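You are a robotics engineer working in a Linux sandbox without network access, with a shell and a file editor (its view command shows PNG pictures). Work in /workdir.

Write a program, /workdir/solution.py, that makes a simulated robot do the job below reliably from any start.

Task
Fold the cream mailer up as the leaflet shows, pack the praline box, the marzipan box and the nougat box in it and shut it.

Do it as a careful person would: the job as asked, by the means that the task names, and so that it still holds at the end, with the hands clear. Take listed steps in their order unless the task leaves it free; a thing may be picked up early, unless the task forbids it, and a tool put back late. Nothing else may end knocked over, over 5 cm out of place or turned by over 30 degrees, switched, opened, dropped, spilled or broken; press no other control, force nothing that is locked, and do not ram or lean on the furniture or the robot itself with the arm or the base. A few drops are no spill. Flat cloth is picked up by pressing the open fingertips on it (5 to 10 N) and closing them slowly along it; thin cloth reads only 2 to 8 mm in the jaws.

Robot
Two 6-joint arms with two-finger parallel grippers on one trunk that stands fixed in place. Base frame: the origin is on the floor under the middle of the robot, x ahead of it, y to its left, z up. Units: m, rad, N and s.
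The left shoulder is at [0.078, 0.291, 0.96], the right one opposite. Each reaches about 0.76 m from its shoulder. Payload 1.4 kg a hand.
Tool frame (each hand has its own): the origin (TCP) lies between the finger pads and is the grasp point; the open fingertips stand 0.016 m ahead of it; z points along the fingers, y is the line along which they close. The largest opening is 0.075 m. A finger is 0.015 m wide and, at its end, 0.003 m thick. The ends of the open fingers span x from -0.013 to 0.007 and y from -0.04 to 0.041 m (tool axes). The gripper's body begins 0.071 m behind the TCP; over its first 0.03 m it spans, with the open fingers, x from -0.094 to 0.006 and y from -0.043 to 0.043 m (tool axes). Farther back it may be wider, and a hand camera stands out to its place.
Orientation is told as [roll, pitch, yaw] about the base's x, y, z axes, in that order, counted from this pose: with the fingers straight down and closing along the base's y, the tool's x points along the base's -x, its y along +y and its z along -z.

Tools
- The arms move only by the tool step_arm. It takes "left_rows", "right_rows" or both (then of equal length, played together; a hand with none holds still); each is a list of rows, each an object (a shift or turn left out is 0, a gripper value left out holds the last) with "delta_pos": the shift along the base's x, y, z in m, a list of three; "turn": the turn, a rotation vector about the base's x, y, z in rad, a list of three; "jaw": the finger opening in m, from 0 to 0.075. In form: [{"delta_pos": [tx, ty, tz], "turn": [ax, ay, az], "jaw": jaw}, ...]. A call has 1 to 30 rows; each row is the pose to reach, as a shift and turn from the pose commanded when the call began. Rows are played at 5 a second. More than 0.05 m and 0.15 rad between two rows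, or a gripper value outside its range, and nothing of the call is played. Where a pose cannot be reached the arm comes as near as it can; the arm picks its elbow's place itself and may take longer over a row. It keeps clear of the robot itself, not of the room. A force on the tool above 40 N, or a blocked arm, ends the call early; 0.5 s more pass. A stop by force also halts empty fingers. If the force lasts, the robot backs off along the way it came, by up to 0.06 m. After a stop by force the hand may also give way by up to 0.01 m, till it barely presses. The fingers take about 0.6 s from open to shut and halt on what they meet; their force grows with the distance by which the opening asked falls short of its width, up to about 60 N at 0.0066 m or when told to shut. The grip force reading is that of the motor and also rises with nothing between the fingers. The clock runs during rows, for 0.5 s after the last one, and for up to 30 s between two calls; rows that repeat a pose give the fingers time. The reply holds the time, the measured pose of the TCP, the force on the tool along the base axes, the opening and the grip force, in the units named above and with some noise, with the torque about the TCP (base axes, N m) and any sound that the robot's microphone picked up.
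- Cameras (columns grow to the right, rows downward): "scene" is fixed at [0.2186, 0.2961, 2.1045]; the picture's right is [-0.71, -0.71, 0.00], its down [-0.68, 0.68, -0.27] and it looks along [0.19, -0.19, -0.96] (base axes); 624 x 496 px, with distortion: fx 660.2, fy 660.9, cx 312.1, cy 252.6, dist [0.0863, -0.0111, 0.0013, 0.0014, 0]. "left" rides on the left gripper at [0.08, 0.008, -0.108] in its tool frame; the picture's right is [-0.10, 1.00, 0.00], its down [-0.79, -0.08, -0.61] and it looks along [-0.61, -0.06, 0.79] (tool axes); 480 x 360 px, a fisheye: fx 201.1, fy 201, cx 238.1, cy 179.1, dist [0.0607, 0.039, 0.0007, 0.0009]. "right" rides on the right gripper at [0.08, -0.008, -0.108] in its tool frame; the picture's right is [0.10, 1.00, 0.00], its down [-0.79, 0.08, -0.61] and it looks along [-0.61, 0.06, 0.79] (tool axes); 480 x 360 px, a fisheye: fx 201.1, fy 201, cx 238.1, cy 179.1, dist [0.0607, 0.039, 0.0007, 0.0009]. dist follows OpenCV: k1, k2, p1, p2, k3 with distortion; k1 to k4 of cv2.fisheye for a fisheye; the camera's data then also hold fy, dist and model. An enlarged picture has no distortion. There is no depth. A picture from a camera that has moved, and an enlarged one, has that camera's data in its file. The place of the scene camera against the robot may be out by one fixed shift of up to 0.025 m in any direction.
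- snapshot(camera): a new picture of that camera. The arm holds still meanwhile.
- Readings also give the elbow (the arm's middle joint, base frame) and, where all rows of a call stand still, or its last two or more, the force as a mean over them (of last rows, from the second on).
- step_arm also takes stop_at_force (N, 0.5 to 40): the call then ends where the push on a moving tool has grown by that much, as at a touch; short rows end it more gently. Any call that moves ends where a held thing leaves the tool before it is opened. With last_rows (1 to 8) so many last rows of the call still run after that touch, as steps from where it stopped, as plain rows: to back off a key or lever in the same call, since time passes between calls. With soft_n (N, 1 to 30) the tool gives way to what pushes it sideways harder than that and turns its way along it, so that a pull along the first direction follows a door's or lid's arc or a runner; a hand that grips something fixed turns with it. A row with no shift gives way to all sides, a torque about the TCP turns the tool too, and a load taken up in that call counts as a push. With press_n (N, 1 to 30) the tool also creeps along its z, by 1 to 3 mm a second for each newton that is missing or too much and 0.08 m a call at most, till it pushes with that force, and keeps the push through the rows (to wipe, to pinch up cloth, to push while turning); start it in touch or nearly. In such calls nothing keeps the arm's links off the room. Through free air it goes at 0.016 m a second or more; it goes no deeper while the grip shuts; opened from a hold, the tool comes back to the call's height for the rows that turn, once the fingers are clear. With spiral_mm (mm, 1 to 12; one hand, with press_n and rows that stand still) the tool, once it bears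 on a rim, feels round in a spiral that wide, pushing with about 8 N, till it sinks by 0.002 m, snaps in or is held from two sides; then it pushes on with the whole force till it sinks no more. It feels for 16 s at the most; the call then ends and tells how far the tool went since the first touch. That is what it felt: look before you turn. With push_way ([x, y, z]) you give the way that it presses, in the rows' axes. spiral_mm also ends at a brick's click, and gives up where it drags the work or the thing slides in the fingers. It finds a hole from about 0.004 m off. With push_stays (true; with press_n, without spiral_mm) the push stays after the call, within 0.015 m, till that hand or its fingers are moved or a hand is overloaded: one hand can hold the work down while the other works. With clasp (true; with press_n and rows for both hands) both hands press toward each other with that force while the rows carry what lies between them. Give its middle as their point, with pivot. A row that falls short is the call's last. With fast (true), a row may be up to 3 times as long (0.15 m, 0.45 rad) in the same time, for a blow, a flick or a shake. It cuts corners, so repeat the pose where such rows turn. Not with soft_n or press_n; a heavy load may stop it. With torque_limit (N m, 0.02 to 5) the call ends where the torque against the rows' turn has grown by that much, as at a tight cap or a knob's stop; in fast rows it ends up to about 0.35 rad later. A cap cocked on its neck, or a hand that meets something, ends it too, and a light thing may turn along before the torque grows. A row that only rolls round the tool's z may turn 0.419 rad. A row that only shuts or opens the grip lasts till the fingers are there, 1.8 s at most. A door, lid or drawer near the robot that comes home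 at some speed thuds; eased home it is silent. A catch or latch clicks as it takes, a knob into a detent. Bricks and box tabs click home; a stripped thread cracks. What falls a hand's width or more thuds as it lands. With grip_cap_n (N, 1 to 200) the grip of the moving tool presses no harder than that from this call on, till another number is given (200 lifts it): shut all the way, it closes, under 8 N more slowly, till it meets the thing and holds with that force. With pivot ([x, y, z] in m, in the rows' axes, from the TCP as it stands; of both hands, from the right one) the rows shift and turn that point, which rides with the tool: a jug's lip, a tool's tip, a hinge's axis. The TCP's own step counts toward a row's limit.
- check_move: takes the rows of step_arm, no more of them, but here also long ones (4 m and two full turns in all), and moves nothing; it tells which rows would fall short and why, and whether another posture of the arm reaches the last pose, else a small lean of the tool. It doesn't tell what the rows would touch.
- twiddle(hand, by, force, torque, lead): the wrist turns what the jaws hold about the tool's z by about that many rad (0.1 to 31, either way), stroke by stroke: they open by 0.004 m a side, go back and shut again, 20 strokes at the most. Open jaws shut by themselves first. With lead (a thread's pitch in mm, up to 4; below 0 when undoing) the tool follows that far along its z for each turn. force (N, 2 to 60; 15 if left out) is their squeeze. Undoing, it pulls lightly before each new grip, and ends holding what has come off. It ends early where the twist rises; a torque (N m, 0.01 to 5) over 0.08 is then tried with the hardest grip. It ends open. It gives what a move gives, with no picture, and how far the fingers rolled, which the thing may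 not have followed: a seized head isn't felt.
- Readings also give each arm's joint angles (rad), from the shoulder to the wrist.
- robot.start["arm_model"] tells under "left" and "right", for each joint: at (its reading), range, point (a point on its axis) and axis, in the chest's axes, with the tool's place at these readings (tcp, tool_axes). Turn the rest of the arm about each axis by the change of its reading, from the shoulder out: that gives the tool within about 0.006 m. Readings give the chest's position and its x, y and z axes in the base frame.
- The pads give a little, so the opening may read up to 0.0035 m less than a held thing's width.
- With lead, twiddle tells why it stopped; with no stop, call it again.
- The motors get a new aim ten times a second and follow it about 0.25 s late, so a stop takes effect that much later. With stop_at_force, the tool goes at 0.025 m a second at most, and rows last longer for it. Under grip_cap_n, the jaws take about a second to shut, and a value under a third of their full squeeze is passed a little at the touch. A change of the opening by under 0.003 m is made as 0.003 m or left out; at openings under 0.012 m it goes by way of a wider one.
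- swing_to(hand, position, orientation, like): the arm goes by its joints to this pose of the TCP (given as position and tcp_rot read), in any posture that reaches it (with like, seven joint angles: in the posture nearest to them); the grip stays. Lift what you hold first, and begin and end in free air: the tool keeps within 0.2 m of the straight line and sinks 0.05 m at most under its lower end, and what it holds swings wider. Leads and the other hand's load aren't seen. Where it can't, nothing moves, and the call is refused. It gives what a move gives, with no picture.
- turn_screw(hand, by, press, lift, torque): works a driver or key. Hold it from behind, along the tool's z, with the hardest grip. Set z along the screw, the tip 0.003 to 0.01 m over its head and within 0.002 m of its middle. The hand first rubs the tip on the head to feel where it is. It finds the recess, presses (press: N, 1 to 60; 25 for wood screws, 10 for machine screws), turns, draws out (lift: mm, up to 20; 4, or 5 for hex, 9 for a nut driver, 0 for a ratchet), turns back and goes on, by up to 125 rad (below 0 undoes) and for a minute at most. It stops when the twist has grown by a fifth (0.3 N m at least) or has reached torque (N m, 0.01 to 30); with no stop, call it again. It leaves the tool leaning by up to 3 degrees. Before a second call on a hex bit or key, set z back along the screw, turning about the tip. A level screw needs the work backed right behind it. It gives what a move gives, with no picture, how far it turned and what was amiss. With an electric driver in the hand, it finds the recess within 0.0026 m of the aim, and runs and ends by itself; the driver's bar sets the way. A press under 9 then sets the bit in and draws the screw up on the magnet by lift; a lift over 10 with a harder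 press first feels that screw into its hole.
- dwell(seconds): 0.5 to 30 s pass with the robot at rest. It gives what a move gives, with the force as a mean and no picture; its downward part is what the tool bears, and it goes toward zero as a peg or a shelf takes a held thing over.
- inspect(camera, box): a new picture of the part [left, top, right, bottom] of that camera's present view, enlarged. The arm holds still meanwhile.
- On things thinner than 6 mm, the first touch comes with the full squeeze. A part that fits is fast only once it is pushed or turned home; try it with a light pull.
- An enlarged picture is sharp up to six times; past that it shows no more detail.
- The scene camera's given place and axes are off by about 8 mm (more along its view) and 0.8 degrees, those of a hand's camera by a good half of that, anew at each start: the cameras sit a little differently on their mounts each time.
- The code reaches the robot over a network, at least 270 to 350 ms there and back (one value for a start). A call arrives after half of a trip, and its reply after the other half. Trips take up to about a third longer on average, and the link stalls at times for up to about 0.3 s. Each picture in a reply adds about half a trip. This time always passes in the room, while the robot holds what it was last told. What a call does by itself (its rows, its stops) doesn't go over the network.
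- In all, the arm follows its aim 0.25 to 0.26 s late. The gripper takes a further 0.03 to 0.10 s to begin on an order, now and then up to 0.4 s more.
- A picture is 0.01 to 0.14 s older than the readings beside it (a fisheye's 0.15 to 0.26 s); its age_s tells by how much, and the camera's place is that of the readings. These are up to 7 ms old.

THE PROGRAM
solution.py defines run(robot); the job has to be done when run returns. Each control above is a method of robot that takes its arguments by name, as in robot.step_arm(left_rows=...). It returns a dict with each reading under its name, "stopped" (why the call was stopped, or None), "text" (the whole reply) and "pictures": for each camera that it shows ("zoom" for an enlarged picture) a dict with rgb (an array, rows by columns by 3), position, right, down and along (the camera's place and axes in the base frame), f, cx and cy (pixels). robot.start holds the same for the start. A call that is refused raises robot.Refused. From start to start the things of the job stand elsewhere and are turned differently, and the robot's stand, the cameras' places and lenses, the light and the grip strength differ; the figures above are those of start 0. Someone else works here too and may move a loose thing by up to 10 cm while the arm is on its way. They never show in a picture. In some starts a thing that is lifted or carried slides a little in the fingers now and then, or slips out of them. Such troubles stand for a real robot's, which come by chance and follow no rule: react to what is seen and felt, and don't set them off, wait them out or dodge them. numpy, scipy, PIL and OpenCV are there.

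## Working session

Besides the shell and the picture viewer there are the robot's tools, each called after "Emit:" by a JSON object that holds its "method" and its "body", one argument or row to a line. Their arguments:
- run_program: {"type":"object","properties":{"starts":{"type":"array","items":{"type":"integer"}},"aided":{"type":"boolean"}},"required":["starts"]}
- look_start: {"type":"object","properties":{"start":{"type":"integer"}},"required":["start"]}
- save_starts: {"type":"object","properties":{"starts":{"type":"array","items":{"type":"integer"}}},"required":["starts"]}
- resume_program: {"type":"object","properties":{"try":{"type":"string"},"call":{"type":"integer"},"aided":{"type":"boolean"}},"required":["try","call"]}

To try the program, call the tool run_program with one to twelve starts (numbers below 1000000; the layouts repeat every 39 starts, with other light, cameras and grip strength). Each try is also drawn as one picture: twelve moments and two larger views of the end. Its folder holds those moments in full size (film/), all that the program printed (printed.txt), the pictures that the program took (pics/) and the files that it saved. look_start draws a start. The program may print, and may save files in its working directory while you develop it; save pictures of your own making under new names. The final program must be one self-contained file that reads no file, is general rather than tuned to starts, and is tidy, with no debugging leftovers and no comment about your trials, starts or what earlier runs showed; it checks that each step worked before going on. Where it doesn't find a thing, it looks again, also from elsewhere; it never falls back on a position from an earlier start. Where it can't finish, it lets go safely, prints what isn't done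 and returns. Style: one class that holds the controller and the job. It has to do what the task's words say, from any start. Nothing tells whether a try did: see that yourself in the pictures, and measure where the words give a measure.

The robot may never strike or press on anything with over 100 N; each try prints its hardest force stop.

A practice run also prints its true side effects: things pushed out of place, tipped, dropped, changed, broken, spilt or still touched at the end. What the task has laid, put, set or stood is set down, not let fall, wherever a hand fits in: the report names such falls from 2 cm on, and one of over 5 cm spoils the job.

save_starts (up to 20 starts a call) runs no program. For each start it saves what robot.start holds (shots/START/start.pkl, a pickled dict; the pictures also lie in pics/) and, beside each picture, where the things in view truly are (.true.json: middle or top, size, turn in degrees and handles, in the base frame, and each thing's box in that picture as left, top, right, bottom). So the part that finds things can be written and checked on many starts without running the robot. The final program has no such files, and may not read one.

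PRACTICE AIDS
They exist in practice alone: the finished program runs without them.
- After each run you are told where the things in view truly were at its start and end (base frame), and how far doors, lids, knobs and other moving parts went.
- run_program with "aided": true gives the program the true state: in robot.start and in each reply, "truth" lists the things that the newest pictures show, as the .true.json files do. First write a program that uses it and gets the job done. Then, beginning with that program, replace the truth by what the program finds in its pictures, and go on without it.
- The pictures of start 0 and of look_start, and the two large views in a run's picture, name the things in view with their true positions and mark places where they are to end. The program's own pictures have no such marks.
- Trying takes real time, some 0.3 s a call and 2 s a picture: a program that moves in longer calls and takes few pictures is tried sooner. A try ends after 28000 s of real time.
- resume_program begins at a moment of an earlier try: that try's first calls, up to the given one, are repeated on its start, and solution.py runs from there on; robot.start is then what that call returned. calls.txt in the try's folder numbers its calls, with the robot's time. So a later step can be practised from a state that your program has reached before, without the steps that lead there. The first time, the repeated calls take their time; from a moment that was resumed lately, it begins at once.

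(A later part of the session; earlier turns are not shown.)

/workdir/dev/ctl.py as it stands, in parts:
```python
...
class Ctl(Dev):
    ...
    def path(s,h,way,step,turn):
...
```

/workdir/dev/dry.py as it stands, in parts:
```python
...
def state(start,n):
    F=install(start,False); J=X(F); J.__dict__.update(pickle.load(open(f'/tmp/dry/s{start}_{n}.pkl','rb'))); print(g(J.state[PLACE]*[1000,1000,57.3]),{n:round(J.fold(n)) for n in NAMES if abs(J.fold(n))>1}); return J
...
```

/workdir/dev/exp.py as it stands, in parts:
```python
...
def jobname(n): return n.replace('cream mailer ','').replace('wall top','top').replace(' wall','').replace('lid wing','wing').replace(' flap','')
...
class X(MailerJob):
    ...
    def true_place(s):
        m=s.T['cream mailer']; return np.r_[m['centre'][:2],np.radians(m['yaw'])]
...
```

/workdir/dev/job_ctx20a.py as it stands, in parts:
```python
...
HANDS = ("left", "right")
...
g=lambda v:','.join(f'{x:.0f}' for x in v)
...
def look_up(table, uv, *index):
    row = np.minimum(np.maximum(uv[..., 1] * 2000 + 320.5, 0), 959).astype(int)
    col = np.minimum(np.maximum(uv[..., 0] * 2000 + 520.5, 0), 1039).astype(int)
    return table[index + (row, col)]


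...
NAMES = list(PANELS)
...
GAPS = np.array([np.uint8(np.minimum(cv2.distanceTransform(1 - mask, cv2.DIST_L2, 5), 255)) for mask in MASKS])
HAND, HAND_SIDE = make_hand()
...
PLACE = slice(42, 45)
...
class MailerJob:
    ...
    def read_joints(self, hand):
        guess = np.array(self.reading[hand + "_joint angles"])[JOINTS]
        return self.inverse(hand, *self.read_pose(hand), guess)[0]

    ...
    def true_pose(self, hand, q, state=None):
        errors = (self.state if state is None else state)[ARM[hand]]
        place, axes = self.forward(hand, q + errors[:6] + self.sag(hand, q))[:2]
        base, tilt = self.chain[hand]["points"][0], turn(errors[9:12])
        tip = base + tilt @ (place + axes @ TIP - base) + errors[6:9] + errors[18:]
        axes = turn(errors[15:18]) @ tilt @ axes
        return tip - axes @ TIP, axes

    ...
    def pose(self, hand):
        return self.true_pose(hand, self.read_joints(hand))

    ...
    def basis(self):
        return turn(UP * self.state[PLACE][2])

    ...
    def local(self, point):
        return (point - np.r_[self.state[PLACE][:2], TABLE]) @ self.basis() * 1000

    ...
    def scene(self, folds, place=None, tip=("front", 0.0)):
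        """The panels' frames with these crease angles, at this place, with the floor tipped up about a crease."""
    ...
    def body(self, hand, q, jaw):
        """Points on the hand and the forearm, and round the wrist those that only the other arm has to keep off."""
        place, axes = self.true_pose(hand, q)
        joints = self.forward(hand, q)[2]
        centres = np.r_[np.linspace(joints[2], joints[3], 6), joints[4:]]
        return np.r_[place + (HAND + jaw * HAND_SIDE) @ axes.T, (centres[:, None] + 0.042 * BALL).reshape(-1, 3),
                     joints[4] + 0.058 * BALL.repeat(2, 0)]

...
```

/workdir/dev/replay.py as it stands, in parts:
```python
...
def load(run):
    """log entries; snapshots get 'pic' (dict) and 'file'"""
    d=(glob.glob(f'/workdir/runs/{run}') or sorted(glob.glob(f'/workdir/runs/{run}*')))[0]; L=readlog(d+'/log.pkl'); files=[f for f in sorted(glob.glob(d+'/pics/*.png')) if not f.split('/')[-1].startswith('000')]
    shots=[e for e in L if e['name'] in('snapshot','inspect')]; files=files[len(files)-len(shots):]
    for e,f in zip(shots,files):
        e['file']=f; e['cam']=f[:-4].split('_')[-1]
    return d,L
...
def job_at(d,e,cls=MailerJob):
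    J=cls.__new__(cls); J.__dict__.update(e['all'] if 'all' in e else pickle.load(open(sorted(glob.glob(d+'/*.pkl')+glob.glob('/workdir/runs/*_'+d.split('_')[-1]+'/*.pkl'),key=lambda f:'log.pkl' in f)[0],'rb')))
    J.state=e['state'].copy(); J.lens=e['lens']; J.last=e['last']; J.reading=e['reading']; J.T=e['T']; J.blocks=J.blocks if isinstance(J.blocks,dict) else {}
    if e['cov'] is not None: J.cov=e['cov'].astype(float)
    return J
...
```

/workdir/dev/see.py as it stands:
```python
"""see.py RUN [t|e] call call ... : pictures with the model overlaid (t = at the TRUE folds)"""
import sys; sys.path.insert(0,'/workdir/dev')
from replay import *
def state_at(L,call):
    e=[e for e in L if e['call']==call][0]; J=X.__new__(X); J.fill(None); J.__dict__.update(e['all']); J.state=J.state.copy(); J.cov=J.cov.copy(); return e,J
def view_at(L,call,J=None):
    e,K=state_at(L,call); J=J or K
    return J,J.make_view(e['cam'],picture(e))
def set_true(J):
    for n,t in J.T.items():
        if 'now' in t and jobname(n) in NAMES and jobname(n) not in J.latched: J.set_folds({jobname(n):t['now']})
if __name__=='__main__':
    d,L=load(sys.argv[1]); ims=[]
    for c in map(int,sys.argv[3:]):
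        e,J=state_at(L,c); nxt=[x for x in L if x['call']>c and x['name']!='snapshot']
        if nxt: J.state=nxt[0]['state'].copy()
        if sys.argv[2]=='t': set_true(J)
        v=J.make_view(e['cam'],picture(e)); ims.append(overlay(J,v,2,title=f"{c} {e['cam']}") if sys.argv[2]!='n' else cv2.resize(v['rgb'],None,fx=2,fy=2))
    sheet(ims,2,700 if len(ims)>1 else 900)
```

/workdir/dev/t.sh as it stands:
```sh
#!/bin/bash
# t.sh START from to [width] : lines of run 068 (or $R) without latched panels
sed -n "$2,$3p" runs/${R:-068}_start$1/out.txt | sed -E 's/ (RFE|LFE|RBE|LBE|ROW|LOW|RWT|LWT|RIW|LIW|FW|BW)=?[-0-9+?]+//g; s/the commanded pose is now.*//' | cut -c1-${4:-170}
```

```bash
cd /workdir; export OMP_NUM_THREADS=1; cat dev/at.py; cat > dev/near.py <<'EOF'
"""near.py RUN a b hand : what the hand is nearest to, with the true crease angles"""
import sys; sys.path.insert(0,'/workdir/dev')
from replay import *
d,L=load(sys.argv[1]); a,b=int(sys.argv[2]),int(sys.argv[3]); h=[h for h in HANDS if h[0]==sys.argv[4]][0]; p0=None
for e in L:
    if not a<=e['call']<=b or e['name']!='step_arm': continue
    J=job_at(d,e,X); J.fresh=set(e['T']); J.reading=dict(J.reading,**e['reply'])
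    folds={jobname(n):t['now'] for n,t in J.T.items() if 'now' in t and jobname(n) in NAMES}
    if p0 is None: p0=J.state[PLACE]-J.true_place()
    place=J.true_place()+p0
    sc=J.scene(folds,place); p,R=J.pose(h); at=e['last'][h]['at']; pd,Rd=J.true_pose(h,e['last'][h]['q'])
    q=J.read_joints(h); P=J.body(h,q,J.reading[h+'_width']); rots,shifts=sc; loc=(P-shifts[:,None])@rots
    gaps=np.hypot(look_up(GAPS,loc,np.arange(len(NAMES))[:,None])/2,loc[...,2]*1000)-1.5
    part=lambda i:'arm' if i>=len(HAND) else g(HAND[i]*1000)
    o=sorted((gaps[k].min(),n,part(gaps[k].argmin()),g(loc[k,gaps[k].argmin()]*1000)) for k,n in enumerate(NAMES))[:3]
    print(e['call'],g(J.local(p+R@at)),'e',g((p+R@at-pd-Rd@at)@J.basis()*1000),'z',g(-100*R[:,2]@J.basis()),'x',g(100*R[:,0]@J.basis()),' | '.join(f'{n} {v:.0f} @{q} on {w}' for v,n,q,w in o))
EOF
python3 dev/near.py 069_start0 161 170 r; python3 dev/near.py 069_start9 190 199 r;  python3 dev/near.py 069_start28 171 181 r; python3 dev/near.py 069_start33 203 211 r; python3 dev/ang.py 069_start9 190 199 BW,RBE,RLW,L;  python3 dev/ang.py 069_start33 203 211 BW,RBE,RLW,L
```

```text
import sys; sys.path.insert(0,'/workdir/dev')
from exp import *
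def at(run,call):
    e=[e for e in readlog((glob.glob(f'/workdir/runs/{run}') or sorted(glob.glob(f'/workdir/runs/{run}*')))[0]+'/log.pkl') if e['call']==call][0]
    J=X.__new__(X); J.fill(None); J.__dict__.update(e['all'])
    if e['name']=='step_arm': J.reading=e['reply']
    return J
161 103,100,29 e -1,-1,0 z 64,0,77 x -66,-50,56 right back ear 3 @6,-6,-8 on 129,106,-5 | right wing 17 @6,0,-53 on 143,156,-13 | back 37 @6,-2,16 on 99,90,-37
162 126,61,31 e 1,-2,-3 z 64,20,74 x -63,-42,66 right back ear 2 @6,-2,16 on 123,88,-4 | right outer 24 @-7,-2,16 on 131,62,25 | right wing 28 @6,19,-42 on 151,148,-17
163 121,37,36 e -1,3,1 z 64,9,76 x -65,-47,60 right back ear 0 @6,-2,16 on 123,93,-2 | right wing 14 @6,46,-60 on 147,171,-7 | right outer 28 @-7,-2,16 on 126,39,30
164 105,36,41 e 7,20,5 z 62,-25,74 x -73,-54,43 right back ear -1 @6,-2,16 on 111,96,-1 | right wing 20 @-9,46,-60 on 145,168,18 | back 20 @6,2,16 on 100,98,17
165 83,52,45 e 17,28,4 z 50,-38,78 x -81,-51,28 back -1 @6,0,5 on 86,108,0 | right back ear -1 @6,0,5 on 86,108,-1 | right wing 1 @-2,8,-15 on 100,127,2
166 73,67,39 e 23,25,1 z 37,-47,80 x -87,-47,13 right back ear -1 @6,0,-8 on 87,112,0 | back -0 @6,0,-1 on 84,107,-1 | right wing 1 @-2,8,-15 on 93,123,2
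167 72,66,39 e 23,25,1 z 37,-47,80 x -87,-47,13 right back ear -1 @6,0,-8 on 88,111,-0 | back -0 @6,0,-1 on 84,106,-1 | right wing 2 @-2,8,-15 on 94,122,2
168 71,67,37 e 22,26,-2 z 38,-47,80 x -87,-47,13 right back ear -1 @6,0,-15 on 92,115,-0 | back 0 @6,0,-1 on 83,104,-2 | right wing 2 @6,8,-15 on 86,120,3
169 71,65,36 e 22,24,-3 z 38,-46,80 x -86,-48,14 back -1 @6,8,-15 on 86,119,-0 | right back ear -1 @6,0,-15 on 92,114,1 | right wing 3 @6,8,-15 on 85,119,3
170 134,12,78 e 0,-0,-2 z 64,-19,75 x -70,-55,46 right back ear 23 @-0,-2,16 on 135,130,-4 | right wing 33 @-7,2,16 on 132,120,23 | back 45 @6,2,16 on 125,135,22
190 103,102,28 e -0,1,0 z 47,0,88 x -76,-50,41 right wing 5 @6,15,-85 on 139,194,-1 | right back ear 6 @6,-8,-15 on 127,114,-2 | back 38 @6,-4,5 on 105,98,-35
191 124,58,31 e -1,-6,-3 z 47,21,86 x -73,-44,52 right back ear 0 @6,-2,16 on 120,87,-2 | right wing 17 @6,15,-60 on 148,163,-11 | right outer 25 @-7,-2,16 on 130,59,26
192 121,40,36 e -1,5,2 z 64,9,76 x -65,-47,60 right back ear 1 @6,-2,16 on 121,93,-3 | right wing 17 @6,46,-60 on 147,172,-12 | right outer 29 @-7,-2,16 on 126,41,30
193 104,37,42 e 6,21,6 z 62,-26,74 x -73,-54,42 right back ear 0 @6,-2,16 on 109,97,-2 | right wing 18 @-9,46,-60 on 145,170,15 | back 18 @6,2,16 on 99,99,15
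194 85,56,44 e 19,32,3 z 49,-39,78 x -83,-49,28 right back ear -1 @6,-6,-8 on 101,114,0 | back -1 @6,0,11 on 85,102,-0 | right wing 2 @-23,46,-60 on 132,180,4
195 73,70,41 e 24,29,2 z 36,-49,80 x -88,-46,11 right back ear -1 @6,-8,-15 on 100,113,0 | back -1 @6,0,-1 on 85,107,-0 | right wing 1 @-2,8,-15 on 95,123,1
196 73,70,39 e 23,29,1 z 36,-48,80 x -88,-47,12 right back ear -1 @6,0,-8 on 89,111,0 | back -1 @6,0,-1 on 84,106,-0 | right wing 1 @-2,8,-15 on 94,122,1
197 72,69,37 e 23,27,-1 z 37,-47,80 x -87,-47,13 back -1 @6,-4,5 on 83,97,-0 | right back ear -1 @6,0,-15 on 93,115,0 | right wing 2 @-2,8,-15 on 93,120,1
198 71,65,34 e 22,23,-4 z 38,-46,80 x -87,-48,14 back -1 @6,0,-1 on 83,101,0 | right back ear -1 @6,0,-15 on 92,113,1 | right wing 3 @-3,12,-23 on 95,125,5
199 133,13,79 e -0,0,-1 z 64,-19,75 x -70,-55,46 right back ear 24 @-7,0,16 on 138,129,-8 | right wing 36 @-7,2,16 on 132,120,27 | back 47 @6,2,16 on 125,136,25
171 100,106,31 e -0,2,3 z 91,17,39 x 30,-90,-32 right back ear 9 @6,6,-8 on 140,102,-10 | right wing 24 @-9,46,-60 on 152,176,-16 | right inner 28 @103,-22,-97 on 240,41,22
172 100,103,23 e -1,-1,-5 z 91,16,39 x 30,-90,-31 right back ear 7 @6,8,-15 on 143,98,-5 | right inner 21 @103,-22,-97 on 240,38,14 | right wing 25 @-9,46,-60 on 152,168,-19
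173 101,103,22 e 0,-1,-6 z 91,16,39 x 29,-91,-31 right back ear 6 @6,8,-15 on 144,97,-4 | right inner 22 @103,-22,-97 on 240,36,14 | right wing 26 @-9,46,-60 on 153,167,-19
174 103,101,22 e 2,-3,-6 z 90,17,39 x 30,-91,-29 right back ear 5 @6,6,-8 on 139,93,-6 | right inner 25 @103,-22,-97 on 242,35,16 | right wing 26 @-9,46,-60 on 154,167,-18
175 123,64,45 e -2,-2,11 z 91,17,38 x 31,-90,-32 right back ear 1 @6,2,16 on 125,97,-3 | right wing 33 @-7,2,16 on 119,112,-26 | back 36 @-0,2,16 on 122,99,-12
176 121,39,36 e -1,4,1 z 92,0,38 x 11,-96,-25 right back ear 4 @6,2,16 on 125,90,-6 | right inner 19 @6,-46,-60 on 209,46,21 | right outer 29 @6,-2,16 on 122,33,31
177 103,47,44 e 7,31,8 z 89,-27,38 x -19,-95,-24 right back ear 2 @6,2,16 on 102,97,-3 | back 14 @-0,2,16 on 102,98,1 | right wing 22 @-12,5,-1 on 118,114,-11
178 85,55,51 e 18,30,9 z 37,-58,72 x -19,-81,-56 right wing 3 @-32,19,-42 on 128,151,-4 | right back ear 4 @6,5,-1 on 104,113,-5 | back 6 @-0,2,16 on 94,104,0
179 81,53,34 e 31,14,-5 z 13,-64,76 x -6,-77,-64 right wing 2 @-67,31,-60 on 131,169,-4 | back 4 @-11,3,11 on 92,99,0 | right back ear 5 @-0,2,16 on 87,87,-7
180 81,52,30 e 31,12,-9 z 13,-63,76 x -6,-78,-63 right wing 2 @-67,31,-60 on 128,166,-3 | back 4 @-7,2,16 on 92,87,-0 | right back ear 5 @-7,2,16 on 84,87,-6
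181 145,12,59 e 1,-2,-3 z 91,-16,39 x -10,-98,-16 right back ear 40 @6,2,16 on 167,105,-28 | right inner 46 @6,-46,-60 on 242,-2,44 | right top 53 @6,-2,16 on 155,9,54
203 104,98,30 e 2,-1,-1 z 64,19,75 x -63,-42,65 right back ear 6 @-2,-6,-8 on 141,102,-7 | right wing 24 @67,22,-97 on 124,226,12 | back 38 @6,-2,16 on 101,89,-37
204 102,98,29 e -1,-1,-2 z 64,20,75 x -63,-43,65 right back ear 7 @-2,-6,-8 on 139,101,-8 | right wing 24 @67,22,-97 on 121,226,12 | back 37 @6,-2,16 on 98,89,-37
205 101,99,30 e -1,-0,-1 z 64,20,74 x -63,-43,65 right back ear 8 @-2,-8,-15 on 142,107,-5 | right wing 24 @67,22,-97 on 121,227,11 | back 38 @6,-2,16 on 98,90,-38
206 124,63,36 e -1,-1,2 z 64,19,75 x -63,-43,65 right back ear 1 @6,-2,16 on 121,93,-3 | right wing 25 @6,19,-42 on 149,153,-17 | right outer 29 @-7,-2,16 on 130,64,30
207 122,39,36 e 0,3,1 z 65,10,76 x -64,-47,61 right back ear 1 @6,-2,16 on 123,93,-2 | right wing 18 @6,46,-60 on 149,171,-10 | right outer 28 @-7,-2,16 on 128,40,29
208 101,21,38 e 2,5,2 z 63,-22,75 x -71,-55,44 right back ear 1 @6,2,16 on 118,96,-3 | right front ear 22 @6,-2,16 on 158,-89,-11 | right wing 24 @-23,46,-60 on 151,158,17
209 62,25,43 e -4,0,2 z 56,-29,77 x -76,-56,34 right back ear 1 @6,2,16 on 132,93,-3 | right front ear 18 @6,-12,-23 on 144,-119,3 | right wing 18 @-67,46,-60 on 140,156,17
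210 49,42,40 e -0,1,1 z 46,-39,80 x -81,-54,20 right back ear 1 @-7,2,16 on 118,90,-3 | right wing 7 @-81,46,-60 on 134,170,9 | back 7 @-34,8,-15 on 88,114,9
211 134,14,81 e -0,1,1 z 64,-19,74 x -70,-55,46 right back ear 47 @6,0,16 on 144,128,-40 | right front ear 55 @6,-2,16 on 153,-132,-44 | front 59 @103,22,-97 on 127,-274,19
190 649 RBE=-39 BW=80 L=-29 w=2,0 g=52,40 
191 651 RBE=4 BW=90 w=2,0 g=52,40 
192 654 RBE=31 BW=94 w=2,0 g=52,40 
193 657 RBE=54 BW=93 w=2,0 g=51,39 
194 659 RBE=45 BW=94 L=-29 w=2,0 g=52,40 
195 661 RBE=62 RLW=-3 BW=88 L=-29 w=3,0 g=52,40 
196 662 RBE=62 RLW=-4 BW=88 L=-29 w=3,0 g=51,40 
197 664 RBE=61 RLW=-7 BW=89 L=-29 w=3,0 g=52,40 
198 665 RBE=59 RLW=-14 BW=93 L=-29 w=3,0 g=52,40 
199 670 RBE=30 RLW=-6 BW=91 w=2,0 g=52,40 
203 717 RBE=-40 RLW=-1 BW=85 L=-29 w=2,0 g=51,38 
206 722 RBE=-2 RLW=-1 BW=90 w=2,0 g=52,38 
207 724 RBE=31 RLW=-1 BW=94 L=-29 w=2,0 g=51,38 
208 727 RBE=75 RLW=-1 BW=93 L=-29 w=2,0 g=51,38 
209 730 RBE=131 BW=80 RLW=-1 L=-29 w=2,0 g=51,37 
210 732 RBE=164 BW=80 RLW=-1 L=-29 w=2,0 g=51,38 
211 736 RBE=86 RLW=-1 BW=80 w=2,0 g=51,38 
```

```bash
cd /workdir; export OMP_NUM_THREADS=1; head -16 runs/069_start3/out.txt | cut -c1-200; head -18 runs/069_start24/out.txt | cut -c1-200; grep -h "^back \|^#.*peak 1[56][0-9],-" runs/069_start*/out.txt | cut -c1-190; python3 dev/see.py 069_start0 t 172 2>&1 | tail -2
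```

```text
blank 0.09 280,195,-76 blank 0.34 280,200,-80 blank 0.12 745,85,4 blank 0.34 280,205,-80 left 6 seat 1.0 0.50/0.93 0.63/0.94 0.51/0.99 0.34/0.96 0.31/0.76 0.36/0.96 
blank 0.08 120,-340,-100 blank 0.42 275,195,-80 blank 0.09 740,90,0 blank 0.4 275,195,-80 right 6 seat 1.0 0.37/0.88 0.54/0.88 0.46/0.89 0.33/0.94 0.23/0.60 0.30/0.85 
0.39/0.84 pra>pra 0.54 mar>mar 0.41 pra>pra 0.64 mar>mar 0.67 nou>nou 0.75 #58 lr fit91 276,195,-80 e1,2,1
== #58 120s raising the wing
#67 lr fit93 336,314,-109 e1,1,1
#76 rl fit93 335,298,-110 e1,2,1
wing [ 30.3 -32.   89.7] [ 28.7 -60.5  74.3] hold [-50. 181.   4.] 10.00000000000005
#80 r fit99 335,298,-110 e2,-1,1
#82 peak  218s r=123,181,37 e=8,-1,-9 r=2 F=0.2,-0.5,2.7 w=28   | 335,298,-110 RLW=22
#85 r fit92 335,298,-110 e1,-0,1 RLW22-1
#87 peak 92 231s r=79,182,45 e=2,1,1 r=0 F=-2.4,0.4,-0.9 w=32   | 335,298,-110 RLW=93
#93 lr fit92 335,298,-110 e1,2,1 RLW48-4
== #93 247s raising the back wall
back 156.9090909090909 [113. 196.   0.] [-1.  0.  0.] [ -0. -42.   4.]
#97 r fit84 335,298,-110 e-1,-0,1 RLW48-5
#101 peak 157,-57,-14,-61,-61 284s r=113,-8,120 e=1,2,15 r=4 F=-6.7,-0.7,-11.4 w=2   | 333,299,-110 BW=138 RBE=-6 RLW=-14 L=-34
blank 0.59 510,300,40 blank 0.56 510,300,40 left 6 seat 1.0 0.33/0.89 0.54/0.95 0.38/0.93 0.17/0.95 0.39/0.92 0.24/0.87 
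blank 0.56 510,300,40 blank 0.1 510,295,40 blank 0.55 510,300,40 right 6 seat 1.0 0.46/0.85 0.47/0.87 0.34/0.89 0.25/0.87 0.29/0.87 0.15/0.88 
0.45/0.93 pra>pra 0.51 mar>mar 0.65 nou>nou 0.70 #49 lr fit88 495,314,42 e-7,9,2
== #49 104s raising the wing
#58 rl fit86 483,310,28 e-5,7,1
#67 rl fit87 480,309,23 e-4,7,1
Setback in raising the wing: the hands cannot both reach the blank.
#71 lr fit89 480,309,23 e-6,8,1
== #71 176s raising the wing
Setback in raising the wing: the hands cannot both reach the blank.
#75 lr fit88 480,309,23 e-6,8,1
== #75 185s raising the wing
Setback in raising the wing: the hands cannot both reach the blank.
#79 lr fit87 480,309,23 e-6,8,1
== #79 194s raising the wing
Setback in raising the wing: the hands cannot both reach the blank.
#83 lr fit88 480,309,23 e-5,7,1
Not done: raising the wing, and all that follows it.
back 162.0 [114.5 159.    0. ] [-0.9 -0.4  0. ] [  0. -34.   4.]
#87 peak 162,-62,-15,-75,-75 265s r=111,-9,77 e=-2,-5,13 r=3 F=-9.6,0.6,-16.7 w=2   | 368,194,-111 RBE=-30 BW=148 L=-48 RLW=-17
#90 peak 162,-62,-15,-75,-75 303s r=111,-12,68 e=-2,-8,4 r=3 F=-4.9,0.9,-14.2 w=2   | 369,194,-111 RBE=-68 BW=158 L=-58 RLW=-19
back 162.0 [113.6 171.3   0. ] [-1.  -0.3  0. ] [-30. -34.   4.]
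#91 peak 162,-62,-15,-75,-75 275s r=111,-9,90 e=-1,-3,15 r=3 F=-9.4,0.1,-15.4 w=2   | 365,195,-112 BW=146 RBE=-26 LBE=-26 L=-44 RLW=-17
#95 peak 162,-62,-15,-75,-75 316s r=111,-13,81 e=-2,-7,5 r=4 F=-5.5,0.7,-13.7 w=2   | 365,195,-112 BW=157 RBE=-64 LBE=-64 L=-55 RLW=-18
back 162.0 [113.6 171.3   0. ] [-1.  -0.3  0. ] [ -0. -34.   4.]
#118 peak 162,-62,-15,-75,-75 352s r=110,-10,90 e=-2,-4,15 r=3 F=-9.5,0.1,-14.0 w=2   | 347,237,-110 BW=145 RBE=-23 L=-44 RLW=-17
#123 peak 162,-62,-15,-75,-75 399s r=110,-14,80 e=-2,-8,4 r=4 F=-4.3,0.8,-12.0 w=2   | 347,237,-110 BW=158 RBE=-68 L=-56 RLW=-19
back 162.0 [114.5 159.    0. ] [-0.9 -0.4  0. ] [-30. -34.   4.]
#90 peak 162,-62,-15,-75,-75 262s r=112,-9,73 e=-1,-5,10 r=3 F=-10.5,0.3,-17.1 w=2   | 361,209,-114 BW=154 L=-53 RBE=-53 RLW=-16
#92 peak 162,-62,-15,-75,-75 295s r=111,-10,69 e=-2,-6,5 r=3 F=-7.4,0.6,-15.2 w=2   | 361,209,-114 LBE=-70 BW=158 L=-58 RBE=-70 RLW=-17
back 162.0 [114.5 159.    0. ] [-0.9 -0.4  0. ] [-30. -34.   4.]
#100 peak 162,-62,-15,-75,-75 283s r=114,-8,73 e=1,-4,9 r=2 F=-10.1,0.0,-17.5 w=2   | 329,196,-112 RBE=-46 BW=152 RLW=-17 L=-51
#102 peak 162,-62,-15,-75,-75 316s r=114,-10,68 e=1,-6,4 r=3 F=-6.1,0.4,-14.8 w=2   | 329,196,-112 RBE=-67 BW=158 RLW=-18 L=-57 LBE=-67
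back 156.9090909090909 [113. 196.   0.] [-1.  0.  0.] [ -0. -42.   4.]
#101 peak 157,-57,-14,-61,-61 284s r=113,-8,120 e=1,2,15 r=4 F=-6.7,-0.7,-11.4 w=2   | 333,299,-110 BW=138 RBE=-6 RLW=-14 L=-34
#106 peak 157,-57,-14,-61,-61 330s r=112,-11,115 e=0,-1,10 r=4 F=-6.2,-0.2,-11.9 w=2   | 333,300,-110 BW=144 RBE=-21 RLW=-14 L=-41
back 162.0 [114.5 159.    0. ] [-0.9 -0.4  0. ] [  0. -42.   4.]
#131 peak 162,-62,-15,-75,-75 419s r=113,-9,73 e=-1,-5,9 r=3 F=-9.8,0.4,-18.5 w=2   | 334,197,-109 BW=152 L=-52 RLW=-18 RBE=-48
#133 peak 162,-62,-15,-75,-75 452s r=113,-11,67 e=-1,-7,3 r=3 F=-6.3,0.7,-16.0 w=2   | 334,197,-109 BW=158 L=-58 RLW=-18 RBE=-70
back 162.0 [114.5 159.    0. ] [-0.9 -0.4  0. ] [-30. -34.   4.]
#89 peak 162,-62,-15,-75,-75 262s r=113,-7,71 e=0,-3,7 r=2 F=-7.7,-0.3,-15.8 w=2   | 333,205,-109 BW=154 L=-53 RBE=-54 RLW=-16
#90 peak 162,-62,-15,-75,-75 291s r=113,-8,67 e=-0,-4,3 r=2 F=-4.8,0.0,-13.7 w=2   | 333,206,-109 BW=158 LBE=-69 L=-57 RBE=-69 RLW=-16
back 162.0 [114.5 159.    0. ] [-0.9 -0.4  0. ] [-60. -42.   4.]
#108 peak 162,-62,-15,-75,-75 324s r=111,-8,76 e=-2,-4,12 r=3 F=-9.4,-0.2,-17.1 w=2   | 346,220,-118 BW=152 LBE=-47 L=-51 RBE=-47 RLW=-17
#111 peak 162,-62,-15,-75,-75 362s r=110,-10,70 e=-3,-6,6 r=3 F=-5.1,0.4,-14.7 w=2   | 346,220,-118 BW=159 LBE=-71 L=-57 RBE=-71 RLW=-18
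back 162.0 [114.5 159.    0. ] [-0.9 -0.4  0. ] [-30. -34.   4.]
#105 peak 162,-62,-15,-75,-75 335s r=113,-8,70 e=0,-4,6 r=2 F=-7.1,0.4,-15.9 w=2   | 365,198,-112 BW=155 L=-55 RLW=-17 RBE=-58
#106 peak 162,-62,-15,-75,-75 364s r=113,-9,67 e=-0,-5,3 r=2 F=-4.7,0.4,-14.3 w=2   | 365,198,-112 LBE=-70 BW=159 L=-58 RLW=-17 RBE=-70
back 162.0 [113.6 171.3   0. ] [-1.  -0.3  0. ] [ -0. -34.   4.]
#107 peak 162,-62,-15,-75,-75 302s r=111,-10,93 e=-2,-3,17 r=4 F=-11.2,-0.2,-15.2 w=2   | 325,286,-108 BW=146 L=-44 RLW=-16 RBE=-27
#111 peak 162,-62,-15,-75,-75 343s r=110,-13,82 e=-2,-7,6 r=4 F=-5.8,0.5,-13.0 w=2   | 326,286,-108 BW=158 L=-55 RLW=-18 RBE=-68
```

View /tmp/m.png

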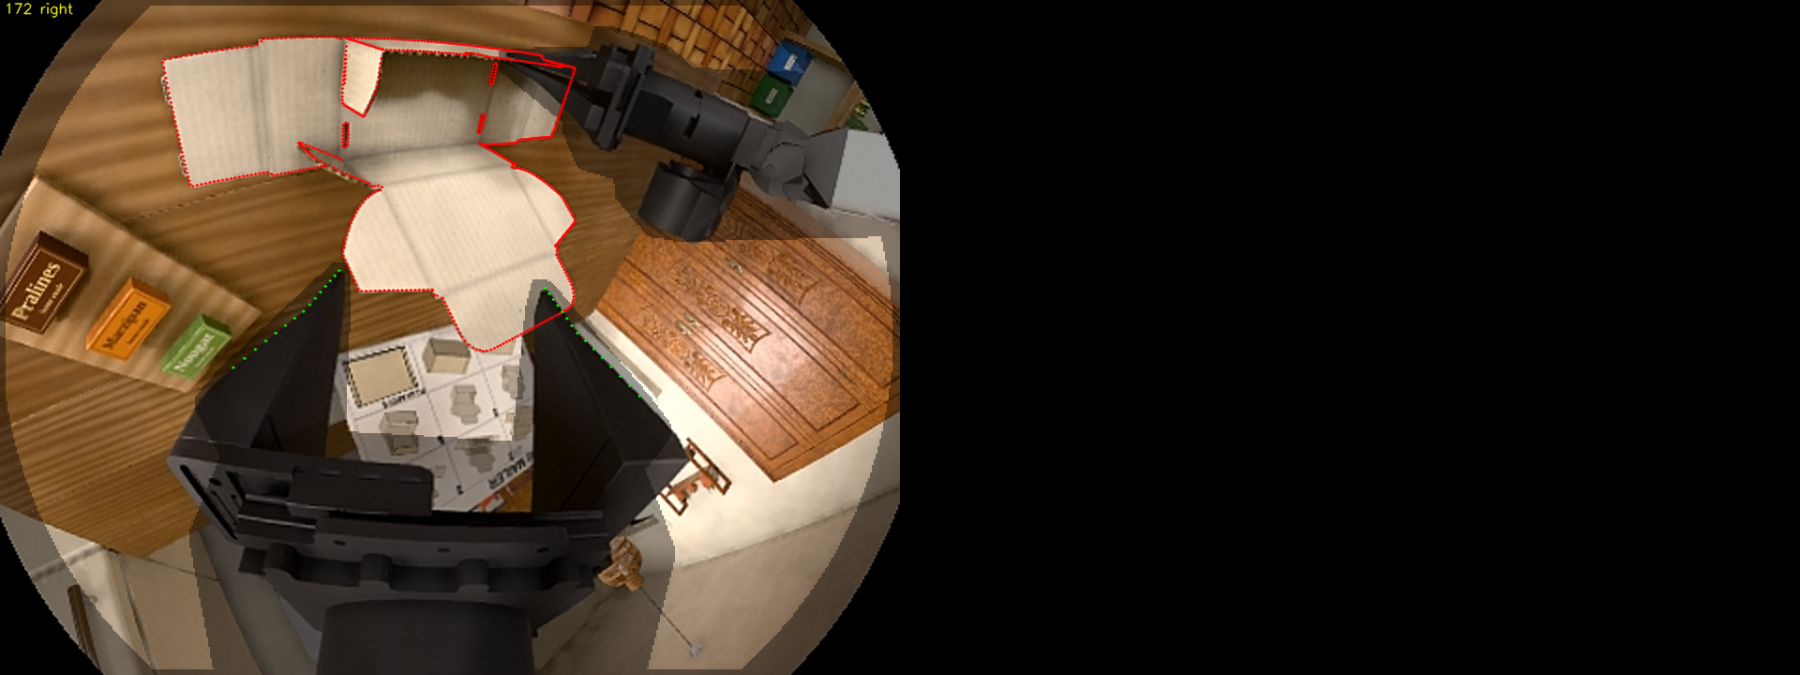

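```bash
cd /workdir; export R=069; for s in 5 19 37; do echo "--- $s"; a=$(grep -n "packing the praline" runs/069_start$s/out.txt | head -1 | cut -d: -f1); dev/t.sh $s $a $((a+22)) 200; done; echo; dev/t.sh 5 116 148 200
```

```text
--- 5
== #292 950s packing the praline box
pra>pra 0.69 mar>mar 0.70 nou>nou 0.77 praline box (180, 27, 0, 0) (9, 27)
pra>pra 0.65 mar>mar 0.69 nou>nou 0.77 #300 peak -1 971s r=415,-34,11 e=0,-1,17 r=0 F=-1.6,11.2,-29.6 w=59   | 396,102,-90 L=-31
#302 peak  976s r=415,-32,18 e=-0,0,1 r=0 F=0.1,0.3,-0.3 w=40   | 396,102,-90 L=-31
#306 r fit65 396,102,-90 e1,3,0 L-31-4
#313 peak  1001s r=-45,6,33 e=-3,2,19 r=1 F=-0.1,0.1,-0.0 w=40   | 396,102,-90 L=-31
#316 r fit75 396,102,-90 e1,2,0 L-31-5
   inside 65 442 -51,-42,-27
#320 rl fit77 396,102,-90 e2,4,0 L-31-1?
== #320 1016s packing the marzipan box
mar>mar 0.73 nou>nou 0.80 marzipan box (180, 27, 0, 0) (0, 27)
mar>mar 0.72 nou>nou 0.76 Setback in packing the marzipan box: stopped in row 6 (right hand): the force on the tool passed its limit at 50 N (the readings are from after the stop); 
#338 rl fit76 396,102,-90 e1,5,0 L-31-1?
== #338 1053s packing the marzipan box
#341 r fit74 396,102,-90 e0,4,0 L-31-5
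   inside 67 442 -5,-4,-4
#343 r fit81 396,102,-90 e-0,4,0 L-31-5
   inside 68 442 -5,-4,-4
mar>mar 0.72 nou>nou 0.80 marzipan box (180, 27, 0, 0) (0, 27)
mar>mar 0.72 nou>nou 0.76 #353 peak 1 1089s r=343,-54,14 e=-1,9,20 r=2 F=-2.7,11.8,-30.1 w=59  ['stops so far: 1, the hardest at 50 N'] | 396,102,-90 L=-31
#357 peak  1096s r=343,-65,19 e=-1,-1,-0 r=0 F=-1.1,1.7,-6.1 w=39  ['stops so far: 1, the hardest at 50 N'] | 396,102,-90 L=-31
#361 r fit74 396,102,-90 e1,2,0 L-31-4
#368 peak  1121s r=-3,6,18 e=-4,1,7 r=1 F=0.1,0.2,0.6 w=39  ['stops so far: 1, the hardest at 50 N'] | 396,102,-90 L=-31?
--- 19
== #262 830s packing the praline box
pra>pra 0.52 mar>mar 0.68 nou>nou 0.71 praline box (180, 27, 0, 0) (9, 24)
pra>pra 0.55 mar>mar 0.64 nou>nou 0.73 Setback in packing the praline box: the fingers have come down on the praline box.
#279 rl fit80 403,103,-91 e-5,4,1 L-30-2? RLW9+0
== #279 870s packing the praline box
#282 r fit81 403,103,-91 e-6,4,1 L-30-4 RLW9+0
   inside 64 442 -4,-2,-1
#284 r fit86 403,103,-91 e-6,4,1 L-30-5 RLW9-0
   inside 65 442 -2,-1,-1
pra>pra 0.54 mar>mar 0.68 nou>nou 0.71 praline box (180, 27, 0, 0) (9, 24)
pra>pra 0.54 mar>mar 0.62 nou>nou 0.73 Setback in packing the praline box: the fingers have come down on the praline box.
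#301 rl fit79 403,103,-91 e-5,4,1 L-30-2? RLW9+1
== #301 919s packing the praline box
#304 r fit81 403,103,-91 e-6,4,1 L-30-4 RLW9+0
   inside 64 442 -4,-2,-2
#306 r fit86 403,103,-91 e-5,4,1 L-30-4 RLW9-0
   inside 67 442 -2,-2,-1
pra>pra 0.53 mar>mar 0.67 nou>nou 0.71 praline box (180, 27, 0, 0) (9, 24)
pra>pra 0.53 mar>mar 0.63 nou>nou 0.73 Setback in packing the praline box: the fingers have come down on the praline box.
#322 rl fit80 403,103,-91 e-5,4,1 L-30-2? RLW9+0
== #322 967s packing the praline box
#325 r fit83 403,103,-91 e-5,4,1 L-30-4 RLW9+0
   inside 64 442 -3,-2,-1
--- 37
== #244 807s packing the praline box
pra>pra 0.73 mar>mar 0.74 nou>nou 0.77 praline box (180, 27, 0, 0) (9, 24)
pra>pra 0.73 mar>mar 0.71 nou>nou 0.78 Setback in packing the praline box: the fingers have come down on the praline box.
#259 rl fit82 390,121,-89 e9,-7,-1 L-30-1? RLW9-0
== #259 842s packing the praline box
#262 r fit77 390,121,-89 e8,-8,-1 L-30-4 RLW9+0
   inside 66 442 -5,-1,-0
#264 r fit81 390,121,-89 e8,-8,-1 L-30-4 RLW9+0
   inside 68 442 -1,0,1
pra>pra 0.37 mar>mar 0.57 nou>nou 0.77 pra>pra 0.68 praline box (180, 27, -24, 0) (9, 27)
pra>pra 0.64 mar>mar 0.55 nou>nou 0.76 #271 peak 2 875s r=357,25,28 e=-8,43,34 r=10 F=-0.0,0.6,-8.4 w=58   | 390,121,-89 L=-30 RLW=9?
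#275 peak  883s r=368,-10,26 e=2,9,6 r=2 F=-0.4,0.1,-8.8 w=18   | 390,121,-89 L=-30 RLW=9?
Setback in packing the praline box: the praline box is not in the hand.
#284 rl fit81 390,121,-89 e9,-7,-1 L-30-1? RLW9+0
== #284 901s packing the praline box
#287 r fit77 390,121,-89 e8,-8,-1 L-30-4 RLW9+1
   inside 66 442 -5,-1,-0
#289 r fit79 390,121,-89 e8,-8,-1 L-30-4 RLW9+0
   inside 68 442 -1,0,0
pra>pra 0.42 mar>pra 0.66 nou>nou 0.65 mar>mar 0.66 praline box (180, 27, -24, 0) (9, 24)
pra>pra 0.64 mar>mar 0.57 nou>nou 0.76 Setback in packing the praline box: the fingers have come down on the praline box.
#306 rl fit82 390,121,-89 e9,-7,-1 L-30-1? RLW9+0
== #306 951s packing the praline box

#368 peak  1121s r=-3,6,18 e=-4,1,7 r=1 F=0.1,0.2,0.6 w=39  ['stops so far: 1, the hardest at 50 N'] | 396,102,-90 L=-31?
#371 r fit77 396,103,-90 e2,2,0 L-31-5
   inside 63 442 -49,-47,-46
#375 rl fit73 396,103,-90 e3,4,0 L-31-1?
== #375 1135s packing the nougat box
nou>nou 0.76 nougat box (204, 27, 0, 0) (-12, 27)
nou>nou 0.75 Setback in packing the nougat box: stopped in row 6 (right hand): the force on the tool passed its limit at 44 N (the readings are from after the stop); 
#395 rl fit74 396,103,-90 e2,6,1 L-31-1?
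== #395 1174s packing the nougat box
#398 r fit72 396,103,-90 e1,4,1 L-31-4
   inside 67 442 -13,-9,-8
#400 r fit77 396,103,-90 e1,4,0 L-31-5
   inside 67 442 -10,-9,-8
nou>nou 0.77 nougat box (204, 27, 0, 0) (-12, 27)
nou>nou 0.75 Setback in packing the nougat box: stopped in row 6 (right hand): the force on the tool passed its limit at 45 N (the readings are from after the stop); 
#417 rl fit77 396,103,-90 e2,5,1 L-31-1?
== #417 1221s packing the nougat box
#420 r fit76 396,103,-90 e1,4,1 L-31-4
   inside 66 442 -12,-9,-8
#422 r fit78 396,103,-90 e1,4,0 L-31-4
   inside 68 442 -11,-9,-8
nou>nou 0.76 nougat box (204, 27, 0, 0) (-12, 27)
nou>nou 0.75 Setback in packing the nougat box: stopped in row 6 (right hand): the force on the tool passed its limit at 48 N (the readings are from after the stop); 
#439 rl fit73 396,103,-90 e2,5,1 L-31-1?
== #439 1269s packing the nougat box
#442 r fit76 396,103,-90 e2,4,1 L-31-4
   inside 66 442 -13,-9,-8
#444 r fit81 396,103,-90 e1,3,0 L-31-4
   inside 68 442 -12,-9,-7
nou>nou 0.76 nougat box (204, 27, 0, 0) (-12, 27)
nou>nou 0.75 #454 peak -0 1303s r=271,-97,12 e=0,1,18 r=1 F=-7.5,9.8,-30.8 w=66  ['stops so far: 4, the hardest at 50 N'] | 396,103,-90 L=-31?
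#458 peak  1310s r=272,-96,17 e=1,1,-1 r=0 F=-0.7,0.8,-4.5 w=38  ['stops so far: 4, the hardest at 50 N'] | 396,103,-90 L=-31?
#462 r fit77 396,103,-90 e1,3,0 L-31-4
```

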